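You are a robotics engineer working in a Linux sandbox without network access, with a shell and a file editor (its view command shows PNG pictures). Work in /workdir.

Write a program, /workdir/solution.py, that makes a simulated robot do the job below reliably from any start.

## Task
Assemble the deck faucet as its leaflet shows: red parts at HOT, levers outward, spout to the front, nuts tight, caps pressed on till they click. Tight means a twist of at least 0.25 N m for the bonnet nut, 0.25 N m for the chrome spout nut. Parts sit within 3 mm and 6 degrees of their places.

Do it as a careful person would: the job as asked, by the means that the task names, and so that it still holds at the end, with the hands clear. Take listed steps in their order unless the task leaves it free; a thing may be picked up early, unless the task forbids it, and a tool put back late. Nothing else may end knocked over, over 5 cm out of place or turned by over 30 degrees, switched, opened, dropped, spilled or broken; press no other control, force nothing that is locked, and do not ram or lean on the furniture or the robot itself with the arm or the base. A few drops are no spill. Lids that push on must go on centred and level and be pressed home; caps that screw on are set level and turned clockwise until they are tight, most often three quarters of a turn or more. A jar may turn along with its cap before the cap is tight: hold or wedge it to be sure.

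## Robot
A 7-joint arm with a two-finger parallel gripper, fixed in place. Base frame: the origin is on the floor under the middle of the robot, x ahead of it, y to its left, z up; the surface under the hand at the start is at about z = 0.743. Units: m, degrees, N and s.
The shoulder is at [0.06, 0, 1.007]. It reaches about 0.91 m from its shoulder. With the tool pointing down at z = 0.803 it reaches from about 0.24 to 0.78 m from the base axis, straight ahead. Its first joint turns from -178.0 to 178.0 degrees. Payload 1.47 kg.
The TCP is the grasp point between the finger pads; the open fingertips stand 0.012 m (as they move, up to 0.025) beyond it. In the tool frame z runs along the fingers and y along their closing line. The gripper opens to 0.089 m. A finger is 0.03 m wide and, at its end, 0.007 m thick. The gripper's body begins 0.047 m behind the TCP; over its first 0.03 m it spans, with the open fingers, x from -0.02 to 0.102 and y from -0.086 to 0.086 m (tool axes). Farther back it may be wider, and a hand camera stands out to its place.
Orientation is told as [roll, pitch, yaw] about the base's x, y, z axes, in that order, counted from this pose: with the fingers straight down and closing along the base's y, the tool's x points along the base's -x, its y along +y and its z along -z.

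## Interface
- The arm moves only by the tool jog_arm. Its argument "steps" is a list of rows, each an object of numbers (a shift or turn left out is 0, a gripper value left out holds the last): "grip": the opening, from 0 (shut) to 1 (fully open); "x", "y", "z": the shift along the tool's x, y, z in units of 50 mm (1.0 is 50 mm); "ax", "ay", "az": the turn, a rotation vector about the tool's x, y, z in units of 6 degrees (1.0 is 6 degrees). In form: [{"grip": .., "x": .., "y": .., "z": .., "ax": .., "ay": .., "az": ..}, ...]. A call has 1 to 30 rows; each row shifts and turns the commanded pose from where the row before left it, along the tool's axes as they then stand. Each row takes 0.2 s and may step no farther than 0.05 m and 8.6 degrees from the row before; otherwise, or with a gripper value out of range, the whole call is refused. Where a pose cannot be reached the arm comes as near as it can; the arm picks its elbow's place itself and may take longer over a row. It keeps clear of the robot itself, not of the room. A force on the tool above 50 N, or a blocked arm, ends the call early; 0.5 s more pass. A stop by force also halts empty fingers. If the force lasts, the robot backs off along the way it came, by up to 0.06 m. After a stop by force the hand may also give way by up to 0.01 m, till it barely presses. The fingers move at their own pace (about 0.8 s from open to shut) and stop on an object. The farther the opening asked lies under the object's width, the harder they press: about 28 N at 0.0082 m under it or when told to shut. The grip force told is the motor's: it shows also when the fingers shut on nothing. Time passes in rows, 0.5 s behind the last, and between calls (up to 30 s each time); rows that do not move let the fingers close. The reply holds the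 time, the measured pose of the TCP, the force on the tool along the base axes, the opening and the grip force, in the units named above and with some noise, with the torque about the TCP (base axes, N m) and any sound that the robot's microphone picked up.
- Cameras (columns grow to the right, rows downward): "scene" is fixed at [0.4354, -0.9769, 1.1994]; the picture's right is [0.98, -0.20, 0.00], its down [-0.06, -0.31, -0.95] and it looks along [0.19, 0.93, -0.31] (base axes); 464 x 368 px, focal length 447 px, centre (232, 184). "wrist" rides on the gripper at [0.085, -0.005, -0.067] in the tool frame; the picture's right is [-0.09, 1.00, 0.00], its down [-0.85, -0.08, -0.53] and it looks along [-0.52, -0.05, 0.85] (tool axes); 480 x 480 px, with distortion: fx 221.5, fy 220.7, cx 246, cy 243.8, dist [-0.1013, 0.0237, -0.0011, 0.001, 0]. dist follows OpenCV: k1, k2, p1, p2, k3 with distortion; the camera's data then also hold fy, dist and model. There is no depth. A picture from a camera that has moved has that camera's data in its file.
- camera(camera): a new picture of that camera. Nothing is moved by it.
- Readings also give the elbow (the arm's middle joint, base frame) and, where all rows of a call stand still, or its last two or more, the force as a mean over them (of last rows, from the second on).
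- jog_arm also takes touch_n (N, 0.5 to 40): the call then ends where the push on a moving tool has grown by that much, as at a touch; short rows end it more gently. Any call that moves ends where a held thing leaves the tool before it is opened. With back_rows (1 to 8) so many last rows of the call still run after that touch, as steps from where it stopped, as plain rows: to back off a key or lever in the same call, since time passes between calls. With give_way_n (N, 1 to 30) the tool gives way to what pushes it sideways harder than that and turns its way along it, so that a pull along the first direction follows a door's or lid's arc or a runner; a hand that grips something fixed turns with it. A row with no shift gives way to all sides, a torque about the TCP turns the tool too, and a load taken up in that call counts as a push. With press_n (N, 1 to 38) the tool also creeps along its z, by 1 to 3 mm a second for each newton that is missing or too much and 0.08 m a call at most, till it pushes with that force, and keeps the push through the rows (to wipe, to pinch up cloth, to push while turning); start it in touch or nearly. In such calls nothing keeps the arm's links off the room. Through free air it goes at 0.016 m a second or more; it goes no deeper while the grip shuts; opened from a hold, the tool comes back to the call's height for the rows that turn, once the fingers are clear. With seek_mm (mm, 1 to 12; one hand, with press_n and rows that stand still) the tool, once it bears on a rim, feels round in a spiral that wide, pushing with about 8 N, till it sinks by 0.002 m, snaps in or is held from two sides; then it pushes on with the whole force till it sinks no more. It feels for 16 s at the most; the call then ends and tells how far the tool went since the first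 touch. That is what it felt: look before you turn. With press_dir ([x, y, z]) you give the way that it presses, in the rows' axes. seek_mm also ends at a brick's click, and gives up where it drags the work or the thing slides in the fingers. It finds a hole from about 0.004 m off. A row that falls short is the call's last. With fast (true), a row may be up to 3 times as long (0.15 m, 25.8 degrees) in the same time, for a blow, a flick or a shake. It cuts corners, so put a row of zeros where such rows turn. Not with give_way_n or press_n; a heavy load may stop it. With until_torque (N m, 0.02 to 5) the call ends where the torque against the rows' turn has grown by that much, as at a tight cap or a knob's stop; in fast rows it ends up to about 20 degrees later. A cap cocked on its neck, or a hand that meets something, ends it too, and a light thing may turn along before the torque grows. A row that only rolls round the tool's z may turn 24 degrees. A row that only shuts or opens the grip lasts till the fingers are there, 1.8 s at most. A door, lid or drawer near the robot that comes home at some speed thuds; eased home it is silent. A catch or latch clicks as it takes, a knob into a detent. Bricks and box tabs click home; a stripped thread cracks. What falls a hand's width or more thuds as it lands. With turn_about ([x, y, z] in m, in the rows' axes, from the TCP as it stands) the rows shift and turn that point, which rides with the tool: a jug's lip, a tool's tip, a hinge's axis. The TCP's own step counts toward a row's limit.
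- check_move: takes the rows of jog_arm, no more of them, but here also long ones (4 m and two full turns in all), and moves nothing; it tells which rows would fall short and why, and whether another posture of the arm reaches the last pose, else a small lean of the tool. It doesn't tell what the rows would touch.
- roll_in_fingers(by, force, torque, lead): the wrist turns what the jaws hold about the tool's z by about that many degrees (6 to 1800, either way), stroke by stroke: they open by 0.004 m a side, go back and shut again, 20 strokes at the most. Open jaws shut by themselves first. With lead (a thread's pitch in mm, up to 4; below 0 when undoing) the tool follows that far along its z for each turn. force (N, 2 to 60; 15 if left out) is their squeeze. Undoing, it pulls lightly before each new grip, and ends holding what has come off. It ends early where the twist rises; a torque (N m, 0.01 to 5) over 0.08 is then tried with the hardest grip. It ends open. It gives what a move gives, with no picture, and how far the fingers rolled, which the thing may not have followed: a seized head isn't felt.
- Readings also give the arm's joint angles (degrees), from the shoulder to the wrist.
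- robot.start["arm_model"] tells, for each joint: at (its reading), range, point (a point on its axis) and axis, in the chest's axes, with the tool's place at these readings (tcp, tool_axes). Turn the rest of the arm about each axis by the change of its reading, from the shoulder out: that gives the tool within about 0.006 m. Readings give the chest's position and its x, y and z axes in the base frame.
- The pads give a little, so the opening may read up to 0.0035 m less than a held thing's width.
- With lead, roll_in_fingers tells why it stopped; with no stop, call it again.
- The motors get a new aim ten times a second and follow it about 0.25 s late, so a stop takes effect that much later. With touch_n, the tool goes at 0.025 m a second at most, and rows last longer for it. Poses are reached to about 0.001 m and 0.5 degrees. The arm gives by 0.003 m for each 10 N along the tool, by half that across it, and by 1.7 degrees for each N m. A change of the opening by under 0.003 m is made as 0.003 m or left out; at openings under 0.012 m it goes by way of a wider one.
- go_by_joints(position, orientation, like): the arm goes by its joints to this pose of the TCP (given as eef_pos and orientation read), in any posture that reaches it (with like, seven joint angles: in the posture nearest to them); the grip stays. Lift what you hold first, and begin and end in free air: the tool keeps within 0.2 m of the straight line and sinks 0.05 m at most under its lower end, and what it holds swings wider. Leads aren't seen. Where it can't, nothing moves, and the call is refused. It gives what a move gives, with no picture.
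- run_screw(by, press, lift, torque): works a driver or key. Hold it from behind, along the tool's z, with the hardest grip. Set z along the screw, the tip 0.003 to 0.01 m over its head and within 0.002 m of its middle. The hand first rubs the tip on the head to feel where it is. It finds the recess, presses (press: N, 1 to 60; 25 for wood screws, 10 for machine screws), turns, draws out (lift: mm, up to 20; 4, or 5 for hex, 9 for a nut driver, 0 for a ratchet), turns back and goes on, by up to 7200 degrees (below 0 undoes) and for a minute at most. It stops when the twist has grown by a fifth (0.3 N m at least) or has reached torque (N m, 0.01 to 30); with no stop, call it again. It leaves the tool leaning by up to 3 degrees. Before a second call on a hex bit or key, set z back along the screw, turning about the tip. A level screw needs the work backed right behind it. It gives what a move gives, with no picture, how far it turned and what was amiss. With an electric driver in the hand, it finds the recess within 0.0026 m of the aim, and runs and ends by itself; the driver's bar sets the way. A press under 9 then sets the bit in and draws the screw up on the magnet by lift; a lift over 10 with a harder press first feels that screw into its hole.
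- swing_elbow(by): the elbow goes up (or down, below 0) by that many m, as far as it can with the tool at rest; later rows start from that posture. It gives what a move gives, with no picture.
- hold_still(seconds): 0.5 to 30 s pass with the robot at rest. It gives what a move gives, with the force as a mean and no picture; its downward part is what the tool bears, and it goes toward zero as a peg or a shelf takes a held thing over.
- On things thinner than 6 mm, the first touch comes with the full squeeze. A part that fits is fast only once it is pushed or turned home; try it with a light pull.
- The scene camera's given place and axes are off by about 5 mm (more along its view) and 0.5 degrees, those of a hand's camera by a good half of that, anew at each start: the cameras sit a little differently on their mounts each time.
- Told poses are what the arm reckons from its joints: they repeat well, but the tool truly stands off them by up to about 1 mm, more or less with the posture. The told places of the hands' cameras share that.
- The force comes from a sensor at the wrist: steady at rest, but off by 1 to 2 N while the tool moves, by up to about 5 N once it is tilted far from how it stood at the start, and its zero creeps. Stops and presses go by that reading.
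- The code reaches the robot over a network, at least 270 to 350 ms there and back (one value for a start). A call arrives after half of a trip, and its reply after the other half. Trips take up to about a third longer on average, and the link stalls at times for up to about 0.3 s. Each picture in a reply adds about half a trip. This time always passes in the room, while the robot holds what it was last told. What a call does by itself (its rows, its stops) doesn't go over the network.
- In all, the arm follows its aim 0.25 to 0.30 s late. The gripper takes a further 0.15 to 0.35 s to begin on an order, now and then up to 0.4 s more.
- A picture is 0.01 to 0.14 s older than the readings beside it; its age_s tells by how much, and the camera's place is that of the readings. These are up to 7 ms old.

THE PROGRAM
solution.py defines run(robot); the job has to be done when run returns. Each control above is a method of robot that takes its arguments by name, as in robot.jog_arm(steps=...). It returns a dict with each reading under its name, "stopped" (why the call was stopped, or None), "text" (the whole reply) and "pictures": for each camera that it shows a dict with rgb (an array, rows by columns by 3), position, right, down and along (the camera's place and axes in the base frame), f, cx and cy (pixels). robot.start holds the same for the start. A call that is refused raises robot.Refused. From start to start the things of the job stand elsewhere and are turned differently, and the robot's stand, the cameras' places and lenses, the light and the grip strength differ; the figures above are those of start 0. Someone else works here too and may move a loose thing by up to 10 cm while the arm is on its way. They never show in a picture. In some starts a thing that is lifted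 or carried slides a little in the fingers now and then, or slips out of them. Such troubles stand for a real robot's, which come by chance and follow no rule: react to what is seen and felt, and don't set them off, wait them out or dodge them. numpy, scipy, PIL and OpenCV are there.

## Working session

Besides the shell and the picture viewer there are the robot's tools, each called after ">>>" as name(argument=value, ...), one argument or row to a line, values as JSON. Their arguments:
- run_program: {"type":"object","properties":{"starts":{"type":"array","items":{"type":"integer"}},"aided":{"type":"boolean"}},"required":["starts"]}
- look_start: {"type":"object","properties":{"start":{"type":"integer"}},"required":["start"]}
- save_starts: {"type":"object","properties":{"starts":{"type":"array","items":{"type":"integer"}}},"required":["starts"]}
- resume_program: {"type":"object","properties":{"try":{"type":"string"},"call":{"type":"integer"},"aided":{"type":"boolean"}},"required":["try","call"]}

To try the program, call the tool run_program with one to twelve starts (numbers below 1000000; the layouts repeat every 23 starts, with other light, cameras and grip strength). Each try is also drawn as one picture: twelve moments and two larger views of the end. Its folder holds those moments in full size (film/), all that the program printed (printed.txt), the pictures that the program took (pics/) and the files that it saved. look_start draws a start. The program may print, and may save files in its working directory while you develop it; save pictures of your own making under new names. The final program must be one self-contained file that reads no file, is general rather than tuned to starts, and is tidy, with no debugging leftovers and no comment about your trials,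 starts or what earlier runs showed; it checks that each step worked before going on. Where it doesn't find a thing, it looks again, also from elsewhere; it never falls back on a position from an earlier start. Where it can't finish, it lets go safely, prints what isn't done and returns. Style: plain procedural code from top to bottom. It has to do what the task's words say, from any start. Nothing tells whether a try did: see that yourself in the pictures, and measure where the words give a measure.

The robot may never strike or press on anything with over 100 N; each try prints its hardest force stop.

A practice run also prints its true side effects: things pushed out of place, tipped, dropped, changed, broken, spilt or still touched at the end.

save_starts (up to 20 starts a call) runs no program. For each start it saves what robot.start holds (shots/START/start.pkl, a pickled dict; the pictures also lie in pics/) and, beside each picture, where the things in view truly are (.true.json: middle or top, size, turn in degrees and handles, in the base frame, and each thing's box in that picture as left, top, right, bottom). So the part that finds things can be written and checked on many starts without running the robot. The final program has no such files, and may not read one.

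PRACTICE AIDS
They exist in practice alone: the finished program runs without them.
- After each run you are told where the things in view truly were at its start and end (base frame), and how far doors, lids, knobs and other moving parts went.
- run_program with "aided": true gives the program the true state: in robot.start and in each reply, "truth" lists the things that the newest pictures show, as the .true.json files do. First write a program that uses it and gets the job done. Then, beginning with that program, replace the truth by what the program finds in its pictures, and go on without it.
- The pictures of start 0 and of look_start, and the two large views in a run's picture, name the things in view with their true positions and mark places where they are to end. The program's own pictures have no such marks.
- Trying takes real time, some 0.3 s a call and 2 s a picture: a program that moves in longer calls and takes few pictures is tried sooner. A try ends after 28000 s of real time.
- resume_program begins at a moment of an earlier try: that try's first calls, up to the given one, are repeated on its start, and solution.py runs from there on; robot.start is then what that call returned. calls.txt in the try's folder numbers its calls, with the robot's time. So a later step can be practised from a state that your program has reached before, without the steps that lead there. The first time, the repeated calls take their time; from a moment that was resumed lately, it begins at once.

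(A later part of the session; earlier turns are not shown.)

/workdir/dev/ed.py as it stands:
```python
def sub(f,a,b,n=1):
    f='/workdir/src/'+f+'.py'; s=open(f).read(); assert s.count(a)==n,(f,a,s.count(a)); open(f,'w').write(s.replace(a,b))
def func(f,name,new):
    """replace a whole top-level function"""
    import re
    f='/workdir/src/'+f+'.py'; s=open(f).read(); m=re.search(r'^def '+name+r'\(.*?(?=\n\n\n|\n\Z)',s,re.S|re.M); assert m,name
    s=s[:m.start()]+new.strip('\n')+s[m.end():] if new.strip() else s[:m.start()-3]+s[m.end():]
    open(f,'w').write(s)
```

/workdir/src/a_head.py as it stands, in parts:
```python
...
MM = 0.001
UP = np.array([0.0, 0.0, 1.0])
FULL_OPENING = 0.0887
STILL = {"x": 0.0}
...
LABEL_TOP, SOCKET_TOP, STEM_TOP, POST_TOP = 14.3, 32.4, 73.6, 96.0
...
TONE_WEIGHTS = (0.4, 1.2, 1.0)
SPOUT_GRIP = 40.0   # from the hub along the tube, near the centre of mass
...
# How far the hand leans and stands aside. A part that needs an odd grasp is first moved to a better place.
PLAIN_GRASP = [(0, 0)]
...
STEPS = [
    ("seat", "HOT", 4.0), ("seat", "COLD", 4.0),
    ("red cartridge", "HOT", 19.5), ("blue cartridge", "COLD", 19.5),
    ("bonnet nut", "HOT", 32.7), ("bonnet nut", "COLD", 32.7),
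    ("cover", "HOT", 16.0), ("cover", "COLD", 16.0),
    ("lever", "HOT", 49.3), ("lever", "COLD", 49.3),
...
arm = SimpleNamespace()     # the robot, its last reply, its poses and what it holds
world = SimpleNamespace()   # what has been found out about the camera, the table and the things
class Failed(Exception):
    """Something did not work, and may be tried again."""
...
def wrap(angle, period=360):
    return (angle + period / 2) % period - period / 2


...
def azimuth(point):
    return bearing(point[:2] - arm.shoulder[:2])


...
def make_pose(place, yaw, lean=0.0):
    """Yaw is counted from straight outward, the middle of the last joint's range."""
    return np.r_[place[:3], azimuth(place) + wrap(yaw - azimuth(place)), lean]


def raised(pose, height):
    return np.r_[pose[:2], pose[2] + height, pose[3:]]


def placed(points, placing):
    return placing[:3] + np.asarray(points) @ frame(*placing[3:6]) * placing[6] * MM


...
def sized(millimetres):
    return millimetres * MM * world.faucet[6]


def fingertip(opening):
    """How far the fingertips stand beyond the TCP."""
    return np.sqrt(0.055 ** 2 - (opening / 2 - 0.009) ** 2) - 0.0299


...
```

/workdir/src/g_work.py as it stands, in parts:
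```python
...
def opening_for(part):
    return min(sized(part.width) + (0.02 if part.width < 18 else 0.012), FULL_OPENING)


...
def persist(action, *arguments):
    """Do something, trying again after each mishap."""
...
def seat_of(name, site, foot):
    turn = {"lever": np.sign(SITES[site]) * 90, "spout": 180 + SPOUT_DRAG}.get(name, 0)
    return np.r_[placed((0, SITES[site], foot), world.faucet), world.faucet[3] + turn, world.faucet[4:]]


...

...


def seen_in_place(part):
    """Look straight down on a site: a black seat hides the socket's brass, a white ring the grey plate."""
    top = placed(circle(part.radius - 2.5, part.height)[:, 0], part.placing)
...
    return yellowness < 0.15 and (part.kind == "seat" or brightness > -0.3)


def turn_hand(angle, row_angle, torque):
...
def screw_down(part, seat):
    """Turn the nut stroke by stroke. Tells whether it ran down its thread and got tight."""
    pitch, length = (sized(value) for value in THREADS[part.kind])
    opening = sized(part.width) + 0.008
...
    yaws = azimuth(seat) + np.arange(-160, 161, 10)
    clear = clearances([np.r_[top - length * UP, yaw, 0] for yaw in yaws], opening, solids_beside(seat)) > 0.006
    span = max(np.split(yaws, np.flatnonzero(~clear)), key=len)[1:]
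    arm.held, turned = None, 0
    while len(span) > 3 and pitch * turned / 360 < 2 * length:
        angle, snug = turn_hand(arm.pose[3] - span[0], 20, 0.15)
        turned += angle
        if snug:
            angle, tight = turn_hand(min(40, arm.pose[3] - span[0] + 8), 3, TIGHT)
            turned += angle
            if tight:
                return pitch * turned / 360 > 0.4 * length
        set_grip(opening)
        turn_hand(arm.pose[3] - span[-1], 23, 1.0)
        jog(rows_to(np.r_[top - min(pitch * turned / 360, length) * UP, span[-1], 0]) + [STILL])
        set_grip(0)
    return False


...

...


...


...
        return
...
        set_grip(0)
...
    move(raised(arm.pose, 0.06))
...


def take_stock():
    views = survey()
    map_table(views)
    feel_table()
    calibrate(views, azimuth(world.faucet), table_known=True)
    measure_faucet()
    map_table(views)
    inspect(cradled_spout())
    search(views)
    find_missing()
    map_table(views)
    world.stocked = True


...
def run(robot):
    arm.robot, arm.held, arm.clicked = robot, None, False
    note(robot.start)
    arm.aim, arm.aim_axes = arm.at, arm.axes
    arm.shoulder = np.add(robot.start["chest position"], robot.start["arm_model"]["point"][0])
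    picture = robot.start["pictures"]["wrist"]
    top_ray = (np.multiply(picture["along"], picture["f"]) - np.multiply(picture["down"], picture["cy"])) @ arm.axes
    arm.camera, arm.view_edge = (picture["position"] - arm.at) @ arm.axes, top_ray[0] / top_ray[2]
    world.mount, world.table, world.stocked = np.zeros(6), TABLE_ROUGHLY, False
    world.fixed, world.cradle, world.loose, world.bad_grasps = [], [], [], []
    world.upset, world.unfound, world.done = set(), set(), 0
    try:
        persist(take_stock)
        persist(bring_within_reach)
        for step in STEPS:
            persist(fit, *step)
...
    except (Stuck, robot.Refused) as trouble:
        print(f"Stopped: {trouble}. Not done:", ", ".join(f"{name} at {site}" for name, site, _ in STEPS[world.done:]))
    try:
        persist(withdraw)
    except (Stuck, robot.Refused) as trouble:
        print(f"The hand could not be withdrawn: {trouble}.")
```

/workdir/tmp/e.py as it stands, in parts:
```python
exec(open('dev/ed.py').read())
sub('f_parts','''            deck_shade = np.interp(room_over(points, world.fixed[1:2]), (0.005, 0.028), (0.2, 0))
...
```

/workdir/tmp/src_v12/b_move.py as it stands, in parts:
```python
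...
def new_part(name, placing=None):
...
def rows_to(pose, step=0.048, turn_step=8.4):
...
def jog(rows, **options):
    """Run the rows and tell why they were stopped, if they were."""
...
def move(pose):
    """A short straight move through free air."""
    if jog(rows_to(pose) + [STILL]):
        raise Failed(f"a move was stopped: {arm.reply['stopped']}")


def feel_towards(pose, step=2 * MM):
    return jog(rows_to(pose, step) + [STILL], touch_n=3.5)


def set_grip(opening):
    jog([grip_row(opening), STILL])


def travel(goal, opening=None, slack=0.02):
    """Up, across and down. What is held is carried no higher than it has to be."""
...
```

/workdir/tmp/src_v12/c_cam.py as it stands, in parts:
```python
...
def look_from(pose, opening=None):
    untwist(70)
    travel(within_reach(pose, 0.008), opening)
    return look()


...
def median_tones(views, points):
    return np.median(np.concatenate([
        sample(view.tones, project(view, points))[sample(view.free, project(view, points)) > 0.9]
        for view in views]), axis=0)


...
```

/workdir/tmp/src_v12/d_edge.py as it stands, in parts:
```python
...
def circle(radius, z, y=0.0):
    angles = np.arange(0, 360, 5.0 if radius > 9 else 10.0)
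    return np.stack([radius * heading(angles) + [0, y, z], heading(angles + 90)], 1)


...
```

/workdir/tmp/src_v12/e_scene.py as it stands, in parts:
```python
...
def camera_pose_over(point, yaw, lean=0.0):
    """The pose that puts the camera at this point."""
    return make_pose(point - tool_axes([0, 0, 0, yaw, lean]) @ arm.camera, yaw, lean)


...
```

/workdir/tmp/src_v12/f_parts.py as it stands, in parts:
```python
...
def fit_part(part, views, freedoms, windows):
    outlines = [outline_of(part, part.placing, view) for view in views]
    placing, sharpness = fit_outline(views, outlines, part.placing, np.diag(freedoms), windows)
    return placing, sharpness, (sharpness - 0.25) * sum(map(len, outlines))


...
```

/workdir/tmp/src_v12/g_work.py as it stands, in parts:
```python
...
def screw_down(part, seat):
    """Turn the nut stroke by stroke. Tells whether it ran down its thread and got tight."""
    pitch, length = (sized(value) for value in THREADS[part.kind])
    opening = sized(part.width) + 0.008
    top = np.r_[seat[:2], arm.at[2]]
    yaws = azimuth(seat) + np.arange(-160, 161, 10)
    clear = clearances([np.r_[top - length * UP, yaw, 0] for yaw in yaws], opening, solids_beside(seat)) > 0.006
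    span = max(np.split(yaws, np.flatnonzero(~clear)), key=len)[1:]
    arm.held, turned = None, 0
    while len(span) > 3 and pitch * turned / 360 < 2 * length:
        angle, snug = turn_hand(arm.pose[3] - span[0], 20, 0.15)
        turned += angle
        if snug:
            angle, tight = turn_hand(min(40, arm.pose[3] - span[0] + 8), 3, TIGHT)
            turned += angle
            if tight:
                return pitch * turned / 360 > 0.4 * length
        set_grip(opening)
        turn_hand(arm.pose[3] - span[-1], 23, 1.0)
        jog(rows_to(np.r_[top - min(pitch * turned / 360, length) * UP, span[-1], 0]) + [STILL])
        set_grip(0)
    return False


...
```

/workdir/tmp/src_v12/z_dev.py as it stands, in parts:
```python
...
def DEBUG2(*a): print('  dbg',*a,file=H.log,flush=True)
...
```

>>> resume_program(
  try="084_start607",
  call=571,
  aided=true,
)

```text
start 607: the program ran to its end; ended at 1301 s after 2 calls; force stops 0; side effects: faucet top nut is still touched; picture: runs/085_start607/film.png
truly, at the start (base frame, m): rubber valve seat middle [0.577, -0.027, 0.757], turned -153.0 degrees; red valve cartridge middle [0.626, 0.132, 0.776], turned -71.0 degrees; chrome valve cover middle [0.671, -0.029, 0.765], turned -109.0 degrees; faucet lever middle [0.829, 0.119, 0.757], turned -35.0 degrees; white bearing ring middle [0.437, -0.129, 0.753], turned -80.0 degrees; rubber valve seat middle [0.57, -0.371, 0.757], turned -125.0 degrees; blue valve cartridge middle [0.544, -0.439, 0.776], turned -139.0 degrees; chrome valve cover middle [0.679, -0.539, 0.765], turned -135.0 degrees; faucet lever middle [0.456, -0.562, 0.757], turned -9.0 degrees; white bearing ring middle [0.381, -0.314, 0.753], turned -133.0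 degrees; swing spout middle [0.489, -0.204, 0.782], turned -19.0 degrees; bonnet nut middle [0.449, 0.018, 0.757], turned -112.0 degrees; red index button middle [0.429, -0.435, 0.756], turned -94.0 degrees; bonnet nut middle [0.503, -0.515, 0.757], turned -112.0 degrees; blue index button middle [0.679, 0.035, 0.756], turned -72.0 degrees; chrome spout nut middle [0.776, 0.066, 0.755], turned -109.0 degrees
truly, at the end (base frame, m): chrome valve cover middle [0.637, -0.109, 0.841], turned -99.0 degrees; faucet lever middle [0.643, -0.084, 0.866], turned 76.0 degrees; white bearing ring middle [0.616, -0.206, 0.837], turned -75.0 degrees; chrome valve cover middle [0.593, -0.303, 0.841], turned -92.0 degrees; faucet lever middle [0.588, -0.328, 0.866], turned -102.0 degrees; white bearing ring middle [0.615, -0.206, 0.878], turned -102.0 degrees; swing spout middle [0.552, -0.193, 0.862], turned -102.0 degrees; red index button middle [0.637, -0.109, 0.88], turned -59.0 degrees; blue index button middle [0.594, -0.303, 0.88], turned -86.0 degrees; chrome spout nut middle [0.615, -0.206, 0.898], turned -118.0 degrees; black dome cap middle [0.325, -0.447, 0.757], turned -81.0 degrees; faucet leaflet middle [0.855, -0.272, 0.89], turned -103.0 degrees
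[0.617, -0.2062, 0.9144] [0.2, 0.4, 167.2] [-0.3, -0.6, -0.3] 0.0341 stopped in row 3: the force on the tool changed by as much as was asked; the commanded pose now lies on the row's line, as far along as the tool got
["stopped in row 3: the force on the tool changed by as much as was asked; the commanded pose now lies on the row's line, as far along as the tool got"]
white bearing ring [0.616, -0.206, 0.837] -75.0 0
white bearing ring [0.615, -0.206, 0.878] -102.0 2
swing spout [0.552, -0.193, 0.862] -102.0 2
chrome spout nut [0.615, -0.206, 0.898] -118.0 0
```

```bash
cd /workdir && cp tmp/final_5.py solution.py
```

```text
(no output)
```

```bash
cd /workdir && python3 - <<'E'
exec(open('dev/ed.py').read())
sub('g_work','''    top = np.r_[seat[:2], arm.at[2]]
''','''    top = placed(part.grip, seat) + (fingertip(sized(part.width)) + MM) * UP   # above what lies under the nut
''')
func('g_work','seen_in_place','''
def look_onto_faucet(point):
    over = np.r_[point[:2], world.faucet[2] + sized(POST_TOP + 130)]
    return look_from(camera_pose_over(over, azimuth(over)), FULL_OPENING)


def seen_in_place(part):
    """Look straight down on a site: a black seat hides the socket's brass, a white ring the grey plate."""
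    top = placed(circle(part.radius - 2.5, part.height)[:, 0], part.placing)
    brightness, _, yellowness = median_tones([look_onto_faucet(part.placing)], top) - world.paper
    return yellowness < 0.15 and (part.kind == "seat" or brightness > -0.3)
''')
sub('g_work','''def take_stock():
''','''def swung_spout(turn):
    """The spout on its post, pointing so far off the front."""
    seat = seat_of(*next(step for step in STEPS if step[0] == "spout"))
    return new_part("spout", np.r_[seat[:3], world.faucet[3] + 180 + turn, seat[4:]])


def see_spout_turn():
    front = swung_spout(0).placing
    view = look_onto_faucet(placed(SPOUT_HANDLE, front))
    fits = [fit_part(swung_spout(turn), [view], (0, 0, 0, 2, 0, 0, 0), (3, 2, 1.5, 1)) for turn in range(-72, 73, 2)]
    placing, sharpness, _ = max(fits, key=lambda result: result[1])
    DEBUG2('spout', placing[3] - front[3], sharpness)
    return placing[3] - front[3]


def aim_spout():
    """See that the spout still points to the front, and swing it back if it does not."""
    turn = see_spout_turn()
    if abs(turn) < 2:
        return
    yaw = azimuth(world.faucet) + wrap(world.faucet[3] - azimuth(world.faucet), 180)
    spout = swung_spout(turn)
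    arc = [make_pose(placed(SPOUT_HANDLE, swung_spout(angle).placing) + fingertip(sized(spout.width)) * UP, yaw + angle)
           for angle in np.linspace(turn, 0, int(abs(turn) / 3) + 2)]
    travel(raised(arc[0], 0.06), opening_for(spout))
    if not feel_towards(arc[0], 4 * MM):
        set_grip(0)
        jog([row for pose in arc for row in rows_to(pose)] + [STILL], touch_n=15)
        set_grip(opening_for(spout))
    move(raised(arm.pose, 0.06))
    raise Failed(f"the spout pointed {abs(turn):.0f} degrees off the front")


def take_stock():
''')
sub('g_work','''            persist(fit, *step)
''','''            persist(fit, *step)
        persist(aim_spout)
''')
sub('a_head','''SPOUT_GRIP = 40.0   # from the hub along the tube, near the centre of mass
''','''SPOUT_GRIP = 40.0   # from the hub along the tube, near the centre of mass
SPOUT_HANDLE = (70.0, 0, 18.0)   # where the fingertips take it to swing it
''')
E
tail -22 src/g_work.py; for d in runs/070_start{318,319,320,324,133} runs/036_start70; do echo $d $(grep -n "fit/fetch.* spout \[" $d/log.txt | head -1 | cut -d: -f2 | cut -c1-90); done
```

```text
    arm.robot, arm.held, arm.clicked = robot, None, False
    note(robot.start)
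    arm.aim, arm.aim_axes = arm.at, arm.axes
    arm.shoulder = np.add(robot.start["chest position"], robot.start["arm_model"]["point"][0])
    picture = robot.start["pictures"]["wrist"]
    top_ray = (np.multiply(picture["along"], picture["f"]) - np.multiply(picture["down"], picture["cy"])) @ arm.axes
    arm.camera, arm.view_edge = (picture["position"] - arm.at) @ arm.axes, top_ray[0] / top_ray[2]
    world.mount, world.table, world.stocked = np.zeros(6), TABLE_ROUGHLY, False
    world.fixed, world.cradle, world.loose, world.bad_grasps = [], [], [], []
    world.upset, world.unfound, world.done = set(), set(), 0
    try:
        persist(take_stock)
        persist(bring_within_reach)
        for step in STEPS:
            persist(fit, *step)
        persist(aim_spout)
    except (Stuck, robot.Refused) as trouble:
        print(f"Stopped: {trouble}. Not done:", ", ".join(f"{name} at {site}" for name, site, _ in STEPS[world.done:]))
    try:
        persist(withdraw)
    except (Stuck, robot.Refused) as trouble:
        print(f"The hand could not be withdrawn: {trouble}.")
runs/070_start318 476 1124.6 fit/fetch/look_again/inspect/look_down_on/look_from/travel spout [0.5304, -0.10
runs/070_start319 486 1146.1 fit/fetch/look_again/inspect/look_down_on/look_from/travel spout [0.5219, -0.15
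runs/070_start320 409 962.9 fit/fetch/look_again/inspect/look_down_on/look_from/travel spout [0.49, -0.2142,
runs/070_start324 452 1077.8 fit/fetch/look_again/inspect/look_down_on/look_from/travel spout [0.7549, -0.10
runs/070_start133 538 1284.8 fit/fetch/look_again/inspect/look_down_on/look_from/travel spout [0.5492, 0.067
runs/036_start70 452 1109.1 fit/fetch/look_again/inspect/look_down_on/look_from/travel spout [0.4977, -0.24
```

```bash
cd /workdir && ls src dev tmp | head -150 && wc -l src/* && cat dev/build.sh
```

```text
dev:
build.sh
cal_test.py
cal_test2.py
closeset.py
data.py
drops.py
ed.py
end.py
gstat.py
guess.py
h511.py
lens.py
lg.py
lib0.py
lib1.py
lq.py
m1.py
m2.py
mc.py
mc2.py
mkclose.py
mklay.py
nutz.py
off.py
pics.py
plot_layouts.py
reader.py
reg.py
reinspect.py
res.py
resume.py
sets.py
sheet.py
slips.py
sp.py
spots.py
spouts.py
spyaw.py
spyaw2.py
stock.py
swing.py
tab.py
tab2.py
tab3.py
top.py
tr.py
trouble.py
truth.py
vis0.py
where.py

src:
a_head.py
b_move.py
c_cam.py
d_edge.py
e_scene.py
f_aided.py
f_parts.py
g_work.py
z_dev.py
z_flip.py
z_stress.py
z_topple.py

tmp:
C0.pkl
C1.pkl
F0.pkl
F1.pkl
a.png
a.py
b.png
b.py
c.png
c.py
cal.py
cal0.npy
cal16.pkl
close.pkl
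d.png
d.py
e.py
e2.py
e3.py
e4.py
f.py
f16.pkl
final_1.py
final_2.py
final_3.py
final_4.py
final_5.py
keep.py
lay.pkl
prof.pkl
reg0.txt
reg1.txt
s.png
src_v1
src_v10
src_v11
src_v12
src_v2
src_v3
src_v4
src_v5
src_v6
src_v7
src_v8
src_v9
t.py
t2.py
t3.py
t4.py
tones.pkl
v.py
w16.pkl
  169 src/a_head.py
  239 src/b_move.py
  121 src/c_cam.py
   64 src/d_edge.py
  121 src/e_scene.py
   34 src/f_aided.py
  324 src/f_parts.py
  580 src/g_work.py
   56 src/z_dev.py
   15 src/z_flip.py
   28 src/z_stress.py
   22 src/z_topple.py
 1773 total
#!/bin/bash
# usage: build.sh aided|dev|final
cd /workdir/src
case $1 in
aided) cat a_head.py b_move.py c_cam.py d_edge.py e_scene.py f_aided.py g_work.py z_dev.py > ../solution.py;;
dev) cat a_head.py b_move.py c_cam.py d_edge.py e_scene.py f_parts.py g_work.py z_dev.py > ../solution.py;;
topple) cat a_head.py b_move.py c_cam.py d_edge.py e_scene.py f_parts.py g_work.py z_dev.py z_topple.py > ../solution.py;;
stress) cat a_head.py b_move.py c_cam.py d_edge.py e_scene.py f_parts.py g_work.py z_dev.py z_stress.py > ../solution.py;;
final) cat a_head.py b_move.py c_cam.py d_edge.py e_scene.py f_parts.py g_work.py | grep -v DEBUG > ../solution.py;;
esac
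```

```bash
cd /workdir && cat src/g_work.py
```

```text
# ---------------------------------------------------------------- taking and setting down

def opening_for(part):
    return min(sized(part.width) + (0.02 if part.width < 18 else 0.012), FULL_OPENING)


def grasp_pose(part, yaw, lean, aside):
    """Upright, the pads stand aside from the part's middle as told; leaning, their lower corners take it."""
    point = placed(part.grip, part.placing) - 0.005 * part.toppled * UP
    corner = np.array([-0.015 * np.sign(lean), 0, fingertip(sized(part.width))])
    aside -= np.sign(lean) * np.interp(abs(lean), (0, 20, 45), (0.015, 0.005, 0))
    return make_pose(point + aside * heading(yaw) - tool_axes([0, 0, 0, yaw, lean]) @ corner, yaw, lean)


def grasp_yaws(part, lean, aside):
    """The yaws at which the jaws fit the part, each with what it costs. Jaws that stand askew turn it square."""
    own = part.placing[3]
    skews = (0, -12, 12, -24, 24) if lean or aside else (0,)
    if part.toppled and (part.placing[5] != 180 or part.bars):
        return [(own + turn + 90 * part.crosswise + skew, abs(skew) / 8) for turn in (-90, 90) for skew in skews
                if skew == 0 or part.kind != "lever" or part.crosswise]
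    if part.kind == "cartridge":
        return [(own + turn + skew, abs(skew) / 8) for turn in (0, 90, 180, 270) for skew in skews]
    if part.kind == "spout":
        return [(own + turn, 0) for turn in (0, 180)
                if abs(wrap(world.faucet[3] + 180 + turn - azimuth(world.faucet))) < 150]
    if part.kind == "lever":
        # Fingers that lean far only reach the hub's middle, so an arm that points away is not in their way.
        return [(own + turn + skew, abs(skew) / 20) for turn in (0, 180) for skew in range(-60, 61, 10)
                if abs(skew) <= 20 or lean > 40 and (turn == 0 or abs(skew) <= 30)]
    return [(world.faucet[3] + turn, 0) for turn in range(0, 360, 5)]


def plan_grasp(part, styles, solids, least_room):
    """The cheapest grasp that is in reach and clear all the way down, as yaw, lean and aside; or None."""
    best, found = np.inf, None
    for lean, aside in styles:
        for yaw, cost in grasp_yaws(part, lean, aside):
            pose = grasp_pose(part, yaw, lean, aside)
            spare = min(spare_reach(pose), spare_reach(raised(pose, 0.04)))
            twist = abs(pose[3] - azimuth(pose))
            cost += twist / 90 + abs(lean) / 15 + abs(aside) / 0.008 + max(0, 0.018 - spare) / 0.004
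            cost += 2 * sum(apart(pose, old) < 0.02 and abs(wrap(yaw - old[3], 180)) < 40 for old in world.bad_grasps)
            if twist > 160 or spare < (0.005 if lean else 0.01) or cost > best:
                continue
            way_down = [within_reach(raised(pose, z), 0.004) for z in (0, 0.015, 0.03, 0.06, 0.09, 0.12, 0.16)]
            room = clearances(way_down, opening_for(part), solids).min()
            cost += max(0, 0.012 - room) / 0.003 + max(0, 0.004 - room) / 0.0005
            if room > least_room and cost < best:
                best, found = cost, (yaw, lean, aside)
    return found


def choose_grasp(part):
    """A plain grasp, else an odd one, else one across the other sides of a toppled part that is not pointed."""
    solids = solids_but(part)
    grasp = plan_grasp(part, PLAIN_GRASP, solids, 0.004) or plan_grasp(part, PLAIN_GRASP + ODD_GRASPS, solids, -0.002)
    if grasp is None and part.toppled and part.kind != "cartridge":
        part.crosswise, part.grip = True, (0, 0, part.height / 2)
        part.width = 2 * part.radius if part.placing[5] == 180 else part.height
        grasp = plan_grasp(part, PLAIN_GRASP + ODD_GRASPS, solids, 0.002)
    return grasp


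def close_on(part):
    """Tells whether the jaws have found the part."""
    set_grip(0)
    if not -3.5 * MM < arm.opening - sized(part.width) < 2.5 * MM:
        set_grip(opening_for(part))
        return False
    offset = frame(*arm.pose[3:]) @ (part.placing[:3] - arm.at)
    offset[1] -= frame(arm.pose[3])[1] @ (placed(part.grip, part.placing) - arm.at)
    arm.held, arm.hold = part, np.r_[offset, wrap(part.placing[3] - arm.pose[3]), part.placing[4:]]
    if part.kind in ("cartridge", "spout") or part.toppled:
        arm.hold[3] = 90 * round(arm.hold[3] / 90)
    forget(part)
    return True


def ways_out(part, solids):
    """Straight shifts that take a part past nothing, the short ones that end in much room and in reach first."""
    edges = extremes(part, part.placing)[::3]
    shifts = np.arange(0.01, 0.3, 0.01)[:, None, None] * heading(world.faucet[3] + np.arange(0, 360, 10))
    caught = (distances(edges + shifts[:, :, None], solids) < MM).mean(-1)
    free = np.cumprod(caught < (distances(edges, solids) < MM).mean() + 0.01, axis=0) > 0
    shifts = shifts[3::3][free[3::3]]
    worths = room_over(middle_of(part) + shifts, solids).clip(0, 0.055) - 0.06 * np.linalg.norm(shifts, axis=1)
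    worths -= (apart(middle_of(part) + shifts, arm.shoulder) - 0.68).clip(0)
    return shifts[np.argsort(-worths)]


def drag_out(part):
    """Lay the shut fingertips on a part that the open hand cannot get at, and slide it into the open."""
    solids, edges = solids_but(part), extremes(part, part.placing)
    tops = edges[edges[:, 2] > edges[:, 2].max() - 1.5 * MM]
    starts = [make_pose(top + aside * MM * heading(yaw) + fingertip(0) * UP, yaw)
              for top in (tops.mean(0), tops[room_over(tops, solids).argmax()])
              for aside in (0, -8, 8, -14, 14) for yaw in world.faucet[3] + np.arange(0, 360, 15)]
    starts = [pose for pose in starts if abs(pose[3] - azimuth(pose)) < 140 and spare_reach(pose) > 0.01
              and clearances([pose, raised(pose, 0.01)], 0, solids).min() > MM]
    for shift in ways_out(part, solids)[:30]:
        for start in starts:
            end = start + np.r_[shift, 0, 0]
            poses = [*np.linspace(start, end, 20)] + [raised(end, z) for z in np.arange(0.01, 0.15, 0.02)]
            if spare_reach(end) > 0.01 and clearances(poses, 0, solids).min() > MM:
                set_grip(0)
                travel(raised(end, 0.03))
                feel_towards(raised(end, 0.006))
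                feel_towards(raised(start, 0.006), 4 * MM)
                feel_towards(raised(start, -0.003), MM)
                jog([STILL] * 5, press_n=5)
                jog(rows_to(raised(end, arm.pose[2] - end[2]), 0.005), touch_n=12)
                move(raised(arm.pose, 0.02))
                return


def take(part):
    """Grip and lift a part that has just been inspected. Tells whether the grasp is a plain one."""
    grasp = choose_grasp(part)
    if grasp is None or sum(apart(old, middle_of(part)) < 0.035 for old in world.bad_grasps) == 2:
        world.bad_grasps = []
        drag_out(part)
        forget(part)
        raise Failed(f"the hand cannot get at the {part.name}")
    rise = extremes(part, part.placing)[:, 2].max() - placed(part.grip, part.placing)[2] + 0.012 + 0.005 * part.toppled
    travel(raised(grasp_pose(part, *grasp), rise), opening_for(part))
    confirm(part)
    pose = grasp_pose(part, *grasp)
    move(raised(pose, rise - 0.008))
    blocked = feel_towards(pose, 3 * MM) and arm.at[2] > pose[2] + 2.5 * MM
    if blocked or not close_on(part):
        world.bad_grasps.append(pose)
        raise Failed(f"the fingers {'met something over' if blocked else 'did not close on'} the {part.name}")
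    move(raised(pose, rise) + np.r_[from_under_deck(part), 0, 0])
    return grasp[1:] in PLAIN_GRASP and not part.crosswise


def let_go(part):
    arm.held = None
    part.placing = held_placing(np.r_[arm.at, arm.pose[3:]])
    set_grip(opening_for(part))
    move(raised(arm.pose, extremes(part, part.placing)[:, 2].max() - placed(part.grip, part.placing)[2] + 0.015))


def free_spots(solids, distances_out):
    """Bare places on the table, the near and roomy ones first."""
    spots = np.array([polar(azimuth(world.faucet) + turn, distance, world.table)
                      for turn in range(-72, 73, 3) for distance in distances_out])
    room = room_over(spots, solids)
    usable = (room > 0.038) & (clutter_at(spots, 0.032) < 0.06) & (apart(spots, world.faucet) < 0.56)
    costs = apart(spots, arm.pose) + 0.5 * apart(spots, world.faucet) + 6 * (0.09 - room).clip(0)
    return spots[usable][np.argsort(costs[usable])]


def set_aside():
    """Put the held part on a free patch of the table where it can be taken upright, or else back where it lay."""
    part, solids = arm.held, solids_but() + finished_faucet()
    under = held_placing(arm.pose)[2] - extremes(part, held_placing(arm.pose))[:, 2].min()
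    for spot in [*free_spots(solids, np.arange(0.4, 0.67, 0.02)), np.r_[part.origin[:2], world.table]]:
        pose = holding_pose(spot + under * UP, arm.pose[3] + azimuth(spot) - azimuth(arm.pose), arm.pose[4])
        room = clearances([raised(pose, z) for z in (0, 0.04, 0.08, 0.12)], opening_for(part), solids, True).min()
        if room > 0.012 and plan_grasp(new_part(part.name, held_placing(pose)), PLAIN_GRASP, solids, 0.009):
            break
    travel(raised(pose, 0.015))
    feel_towards(raised(pose, -0.03), 1.5 * MM)
    world.loose.append(part)
    let_go(part)
    part.placing[2] = world.table + under


def swing_pose(part, middle, lean):
    """A pose in which the pads reach just past the middle of a part, and their lower corners clear the table."""
    c, s, _ = heading(abs(lean) + 1e-3)
    depth = min(0.004, sized(part.radius) / 5)
    from_corner = np.clip((middle[2] - world.table - 0.0017 - depth * c) / s, 0.002, 0.015)
    return pose_holding(middle, [np.sign(lean) * (from_corner - 0.015), 0, fingertip(sized(part.width)) - depth], lean)


def pose_holding(point, in_tool, lean):
    """The pose, leaning outward or inward, that has this point at this place in the tool's axes."""
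    return make_pose(point - tool_axes([0, 0, 0, azimuth(point), lean]) @ in_tool, azimuth(point), lean)


def lay_down(part):
    feel_towards(raised(arm.pose, -0.06), 1.5 * MM)
    arm.held = None
    move(raised(arm.pose, 0.5 * MM))
    set_grip(sized(part.width) + 0.005)


def tip_over(part, middle, first, last):
    """Grip the part between the fingers at the first lean, and lay it down at the last."""
    jog([row for lean in np.linspace(arm.pose[4], first, 16) for row in rows_to(swing_pose(part, middle, lean))])
    set_grip(0)
    if arm.opening > sized(part.width) / 2:
        in_tool = (middle - arm.at) @ arm.axes
        poses = [pose_holding(middle + 0.025 * UP, in_tool, lean) for lean in np.linspace(first, last, 18)]
        jog([row for pose in poses for row in rows_to(pose, 0.012)])
        lay_down(part)


def stand_up():
    """Lay the toppled part in a roomy place and tip it upright, by a quarter turn with each swing of the hand."""
    part, solids, roll = arm.held, solids_but(), arm.held.placing[5]
    rolls = (180, 90) if roll == 180 else (roll,)
    heights = [placed(part.grip, resting(part.name, 0, each).placing)[2] for each in rolls]
    for spot in free_spots(solids, (0.45, 0.48, 0.51, 0.54)):
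        poses = [raised(swing_pose(part, np.r_[spot[:2], heights[0]], lean), z)
                 for lean in np.linspace(*SWING, 8) for z in (0, 0.04)]
        if clearances(poses, opening_for(part), solids).min() > 0.008:
            break
    else:
        raise Stuck(f"there is no room to stand the {part.name} up")
    either_way = roll == 180 or part.kind == "seat"
    first, last = SWING if either_way or roll * arm.hold[3] < 0 else SWING[::-1]
    travel(raised(swing_pose(part, np.r_[spot[:2], heights[0]], 0), 0.015))
    lay_down(part)
    for height in heights:
        tip_over(part, np.r_[spot[:2], height], first, np.clip(last, first - abs(rolls[-1]), first + abs(rolls[-1])))
        if arm.opening < sized(part.width) / 2:
            break
    set_grip(opening_for(part) + 0.01)
    move(raised(arm.pose, 0.06))
    world.loose.append(new_part(part.name, np.r_[spot[:2], world.table, world.faucet[3:]]))


def back_off():
    """After a mishap: rise slowly till the hand is clear of the faucet, and put down what it holds."""
    near = distances(arm.at, world.fixed[:3]) < 0.07
    clear = max(arm.pose[2], world.table + (0.23 if near else 0.1))
    jog([row for pose in leg(arm.pose, raised(arm.pose, clear - arm.pose[2])) for row in rows_to(pose, 0.01)])
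    if arm.held:
        set_aside()


def persist(action, *arguments):
    """Do something, trying again after each mishap."""
    for attempt in range(9):
        try:
            if attempt:
                back_off()
            return action(*arguments)
        except Failed as mishap:
            print(f"Trying again: {mishap}.")
    raise Stuck("it failed too often")


def feel_height(pose, leeway):
    """How far above this pose the shut fingers touch something."""
    travel(raised(pose, leeway))
    if not feel_towards(raised(pose, 0.01), 4 * MM):
        feel_towards(raised(pose, -0.01), MM)
    excess = arm.at[2] - pose[2]
    move(raised(pose, leeway + 0.01))
    return excess


def feel_table():
    """Touch a bare spot: that tells the table's height better than the pictures do."""
    spots = free_spots(solids_but(), np.arange(0.36, 0.6, 0.02))
    spots = spots[room_over(spots, solids_but()) > 0.13]
    set_grip(0)
    while len(spots):
        spot = spots[np.argmin(clutter_at(spots, 0.04) + 0.02 * apart(spots, world.faucet))]
        excess = feel_height(make_pose(spot + fingertip(0) * UP, azimuth(spot)), 0.07)
        if abs(excess) < 0.007:
            world.table += excess
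            set_grip(FULL_OPENING)
            return
        spots = spots[apart(spots, spot) > 0.1]
    raise Failed("the table was not felt where it was seen")


def feel_lever(part):
    """A lever looks much the same upside down, but then its arm is nearly level with the top of its hub."""
    upright = np.r_[part.placing[:2], world.table, part.placing[3], 0, 0, part.placing[6]]
    tops = placed([(32, 0, 10), (0, 0, part.height)], upright) + fingertip(0) * UP
    for turn in (90, 270, 0, 180):
        poses = [make_pose(top, upright[3] + turn) for top in tops]
        way_down = [raised(pose, z) for pose in poses for z in (0, 0.04, 0.08, 0.12)]
        reached = abs(poses[0][3] - azimuth(poses[0])) < 150 and min(map(spare_reach, way_down[1::4])) > 0.005
        if reached and clearances(way_down, 0, solids_but(part)).min() > 0.004:
            break
    else:
        return part
    set_grip(0)
    excess = [feel_height(pose, 0.02) for pose in poses]
    DEBUG2("lever felt", part.placing[5], np.array(excess) / MM)
    lying = resting("lever", *(TOPPLED["lever"][-1] if excess[0] - excess[1] > 2.4 * MM else (0, 0))).placing
    forget(part)
    world.loose.append(new_part("lever", np.r_[upright[:2], lying[2], upright[3], lying[4:]]))
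    fit_sighting(world.loose[-1], part.view)
    return world.loose[-1]


def look_again(part):
    untwist(40)
    found = inspect(part)
    if found is None or found.name != part.name:
        raise Failed(f"the {part.name} is not where it was")
    if found.name == "lever" and found.name in world.upset and found.placing[5] % 180 == 0:
        return feel_lever(found)
    return found


def bring_within_reach():
    """While the faucet is still bare, move the parts that an upright hand could not take later."""
    find_missing()
    for part in sorted(world.loose, key=lambda part: apart(part.placing, arm.shoulder)):
        if part.kind != "spout" and not plan_grasp(part, PLAIN_GRASP, solids_but(part) + finished_faucet(), 0.006):
            take(look_again(part))
            set_aside()


def fetch(name, seat):
    """Take up the nearest such part so that it can be fitted."""
    for _ in range(7):
        find_missing(name)
        part = min((part for part in world.loose if part.name == name), key=lambda part: apart(part.placing, seat))
        if not take(look_again(part)):
            set_aside()
        elif arm.held.toppled:
            stand_up()
        else:
            return arm.held
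    raise Stuck(f"the {name} cannot be taken upright")


# ---------------------------------------------------------------- fitting the parts

def seat_of(name, site, foot):
    turn = {"lever": np.sign(SITES[site]) * 90, "spout": 180 + SPOUT_DRAG}.get(name, 0)
    return np.r_[placed((0, SITES[site], foot), world.faucet), world.faucet[3] + turn, world.faucet[4:]]


def finished_faucet():
    return solids_of(new_part(step[0], seat_of(*step)) for step in STEPS)


def solids_beside(seat):
    return [(placing, block) for placing, block in solids_but()
            if block[1] or apart(placed((0, block[2], 0), placing), seat) > 0.01]


def press(*forces):
    """Press down with these forces in turn, till something has clicked, and ease off."""
    # Under load the arm gives outward; pressing a little inward keeps the push upright.
    way = -UP - 0.28 * heading(azimuth(arm.pose))
    way = (way @ arm.aim_axes / np.linalg.norm(way)).tolist()
    for force in forces:
        jog([STILL] * 9, press_n=force, press_dir=way)
        if arm.clicked:
            break
    jog([STILL] * 7, press_n=1, press_dir=way)


def lower_onto(z, beyond, slack=HOME):
    """Lower the hand to a height, pushing and feeling round where the held part sticks. Tells whether it got there."""
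    for remedy in ({}, {"press_n": 9}, {"press_n": 8, "seek_mm": 3}, {"press_n": 9}, {"press_n": 8, "seek_mm": 4}):
        if remedy:
            jog([STILL] * 6, **remedy)
        feel_towards(raised(arm.pose, z - beyond - arm.pose[2]))
        DEBUG2(arm.held.name, remedy, 'short %.1f' % ((arm.at[2] - z) / MM))
        if arm.at[2] < z + slack:
            return True
    return False


def key_in(z):
    """A cartridge's lugs are in line with one pair of its stem's flats: turn it till they sink into their slots."""
    square = arm.pose[3]
    for turn in (0, 90, 95, 85, 5, -5):
        before = arm.pose[3]
        if turn_hand(before - square - turn, 6, 0.13)[1]:
            turn_hand(arm.pose[3] - before, 6, 1.0)
            press(14)
            return lower_onto(z, 3 * MM, 2 * HOME)
        press(9)
        DEBUG2('key', turn, 'short %.1f' % ((arm.at[2] - z) / MM))
        if arm.at[2] < z + 2.5 * MM:
            return True
    return False


def take_back(part, above, z):
    """What slips out over its site may fall onto it: grip there."""
    travel(raised(above, 0.01), opening_for(part))
    feel_towards(raised(above, z - above[2]))
    set_grip(0)
    if arm.opening > sized(part.width) - 3.5 * MM:
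        arm.held = part
    else:
        set_grip(opening_for(part))


def set_on(part, site, seat):
    top = SOCKET_TOP if part.kind in ("seat", "cartridge") else POST_TOP if site == "the post" else STEM_TOP
    top = world.faucet[2] + sized(top)
    # The fingers cannot follow a seat into its socket or a ring to the post's foot: these slide the last bit.
    depth = {"seat": sized(part.grip[2]) - MM, "ring": 0.058}.get(part.kind, np.inf)
    z, beyond = max(seat[2], top - depth) - arm.hold[2], 3 * MM * (seat[2] > top - depth)
    yaw = azimuth(seat) + wrap(seat[3] - azimuth(seat), 180)
    if part.kind in ("lever", "spout"):
        yaw = seat[3] - arm.hold[3]
    levelling = -arm.hold[4] * heading(arm.hold[3])[0]
    above = holding_pose(np.r_[seat[:2], top + 0.012], yaw, levelling)
    try:
        travel(above)
        move(raised(above, -0.005))
        if part.kind == "cartridge":
            home = lower_onto(z, beyond, sized(LUGS + 2)) and key_in(z)
        else:
            home = lower_onto(z, beyond) or part.kind in THREADS and arm.at[2] < z + 2 * HOME
        if not home:
            jog(rows_to(above, 0.01) + [STILL])
            raise Failed(f"the {part.name} did not go home at {site}")
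        if part.kind == "spout":   # feeling round may have swung it
            jog(rows_to(raised(above, arm.pose[2] - above[2])) + [STILL])
    except Failed:
        if not arm.held and apart(arm.pose, above) < 0.04:
            take_back(part, above, z)
        raise


def look_onto_faucet(point):
    over = np.r_[point[:2], world.faucet[2] + sized(POST_TOP + 130)]
    return look_from(camera_pose_over(over, azimuth(over)), FULL_OPENING)


def seen_in_place(part):
    """Look straight down on a site: a black seat hides the socket's brass, a white ring the grey plate."""
    top = placed(circle(part.radius - 2.5, part.height)[:, 0], part.placing)
    brightness, _, yellowness = median_tones([look_onto_faucet(part.placing)], top) - world.paper
    return yellowness < 0.15 and (part.kind == "seat" or brightness > -0.3)


def turn_hand(angle, row_angle, torque):
    """Turn clockwise up to a torque. Gives how far it went and whether it met that torque."""
    count = max(int(np.ceil(abs(angle) / row_angle)), 1)
    first = arm.pose[3]
    rows_to(arm.pose - [0, 0, 0, angle, 0])
    stopped = jog([{"az": float(angle / count / 6)}] * count + [STILL], until_torque=torque)
    return first - arm.pose[3], "torque" in str(stopped)


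def screw_down(part, seat):
    """Turn the nut stroke by stroke. Tells whether it ran down its thread and got tight."""
    pitch, length = (sized(value) for value in THREADS[part.kind])
    opening = sized(part.width) + 0.008
    top = placed(part.grip, seat) + (fingertip(sized(part.width)) + MM) * UP   # above what lies under the nut
    yaws = azimuth(seat) + np.arange(-160, 161, 10)
    clear = clearances([np.r_[top - length * UP, yaw, 0] for yaw in yaws], opening, solids_beside(seat)) > 0.006
    span = max(np.split(yaws, np.flatnonzero(~clear)), key=len)[1:]
    arm.held, turned = None, 0
    while len(span) > 3 and pitch * turned / 360 < 2 * length:
        angle, snug = turn_hand(arm.pose[3] - span[0], 20, 0.15)
        turned += angle
        if snug:
            angle, tight = turn_hand(min(40, arm.pose[3] - span[0] + 8), 3, TIGHT)
            turned += angle
            if tight:
                return pitch * turned / 360 > 0.4 * length
        set_grip(opening)
        turn_hand(arm.pose[3] - span[-1], 23, 1.0)
        jog(rows_to(np.r_[top - min(pitch * turned / 360, length) * UP, span[-1], 0]) + [STILL])
        set_grip(0)
    return False


def press_home(part):
    """Press on the part's top with shut fingers. Tells whether it has clicked."""
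    pose = make_pose(placed((0, 0, part.height), part.placing) + fingertip(0) * UP, arm.pose[3])
    set_grip(0)
    for _ in range(3):
        feel_towards(raised(pose, 0.004), 4 * MM)
        feel_towards(raised(pose, -0.005), MM)
        press(15, 27, 38)
        trust_reading()
        jog(rows_to(raised(pose, 0.015)) + [STILL])
        if arm.clicked:
            break
    return arm.clicked


def fit(name, site, foot):
    seat = seat_of(name, site, foot)
    fitted, slides_in = new_part(name, seat), name in ("seat", "ring") and foot < SOCKET_TOP
    if not (slides_in and name in missing() and seen_in_place(fitted)):
        part = fetch(name, seat)
        arm.clicked = False
        set_on(part, site, seat)
        tight = part.kind not in THREADS or screw_down(part, seat)
        let_go(part)
        if not tight:
            raise Stuck(f"the {name} did not screw down tight")
        if part.kind in ("button", "cap") and not press_home(fitted):
            raise Stuck(f"the {name} did not click")
        if slides_in and not seen_in_place(fitted):
            raise Failed(f"the {name} is not seen at {site}")
    world.fixed += solids_of([fitted])
    world.done += 1


def swung_spout(turn):
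    """The spout on its post, pointing so far off the front."""
    seat = seat_of(*next(step for step in STEPS if step[0] == "spout"))
    return new_part("spout", np.r_[seat[:3], world.faucet[3] + 180 + turn, seat[4:]])


def see_spout_turn():
    front = swung_spout(0).placing
    view = look_onto_faucet(placed(SPOUT_HANDLE, front))
    fits = [fit_part(swung_spout(turn), [view], (0, 0, 0, 2, 0, 0, 0), (3, 2, 1.5, 1)) for turn in range(-72, 73, 2)]
    placing, sharpness, _ = max(fits, key=lambda result: result[1])
    DEBUG2('spout', placing[3] - front[3], sharpness)
    return placing[3] - front[3]


def aim_spout():
    """See that the spout still points to the front, and swing it back if it does not."""
    turn = see_spout_turn()
    if abs(turn) < 2:
        return
    yaw = azimuth(world.faucet) + wrap(world.faucet[3] - azimuth(world.faucet), 180)
    spout = swung_spout(turn)
    arc = [make_pose(placed(SPOUT_HANDLE, swung_spout(angle).placing) + fingertip(sized(spout.width)) * UP, yaw + angle)
           for angle in np.linspace(turn, 0, int(abs(turn) / 3) + 2)]
    travel(raised(arc[0], 0.06), opening_for(spout))
    if not feel_towards(arc[0], 4 * MM):
        set_grip(0)
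        jog([row for pose in arc for row in rows_to(pose)] + [STILL], touch_n=15)
        set_grip(opening_for(spout))
    move(raised(arm.pose, 0.06))
    raise Failed(f"the spout pointed {abs(turn):.0f} degrees off the front")


def take_stock():
    views = survey()
    map_table(views)
    feel_table()
    calibrate(views, azimuth(world.faucet), table_known=True)
    measure_faucet()
    map_table(views)
    inspect(cradled_spout())
    search(views)
    find_missing()
    map_table(views)
    world.stocked = True


def withdraw():
    back_off()
    travel(lookout(azimuth(arm.pose), 0.5, 0), FULL_OPENING)


def run(robot):
    arm.robot, arm.held, arm.clicked = robot, None, False
    note(robot.start)
    arm.aim, arm.aim_axes = arm.at, arm.axes
    arm.shoulder = np.add(robot.start["chest position"], robot.start["arm_model"]["point"][0])
    picture = robot.start["pictures"]["wrist"]
    top_ray = (np.multiply(picture["along"], picture["f"]) - np.multiply(picture["down"], picture["cy"])) @ arm.axes
    arm.camera, arm.view_edge = (picture["position"] - arm.at) @ arm.axes, top_ray[0] / top_ray[2]
    world.mount, world.table, world.stocked = np.zeros(6), TABLE_ROUGHLY, False
    world.fixed, world.cradle, world.loose, world.bad_grasps = [], [], [], []
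    world.upset, world.unfound, world.done = set(), set(), 0
    try:
        persist(take_stock)
        persist(bring_within_reach)
        for step in STEPS:
            persist(fit, *step)
        persist(aim_spout)
    except (Stuck, robot.Refused) as trouble:
        print(f"Stopped: {trouble}. Not done:", ", ".join(f"{name} at {site}" for name, site, _ in STEPS[world.done:]))
    try:
        persist(withdraw)
    except (Stuck, robot.Refused) as trouble:
        print(f"The hand could not be withdrawn: {trouble}.")
```

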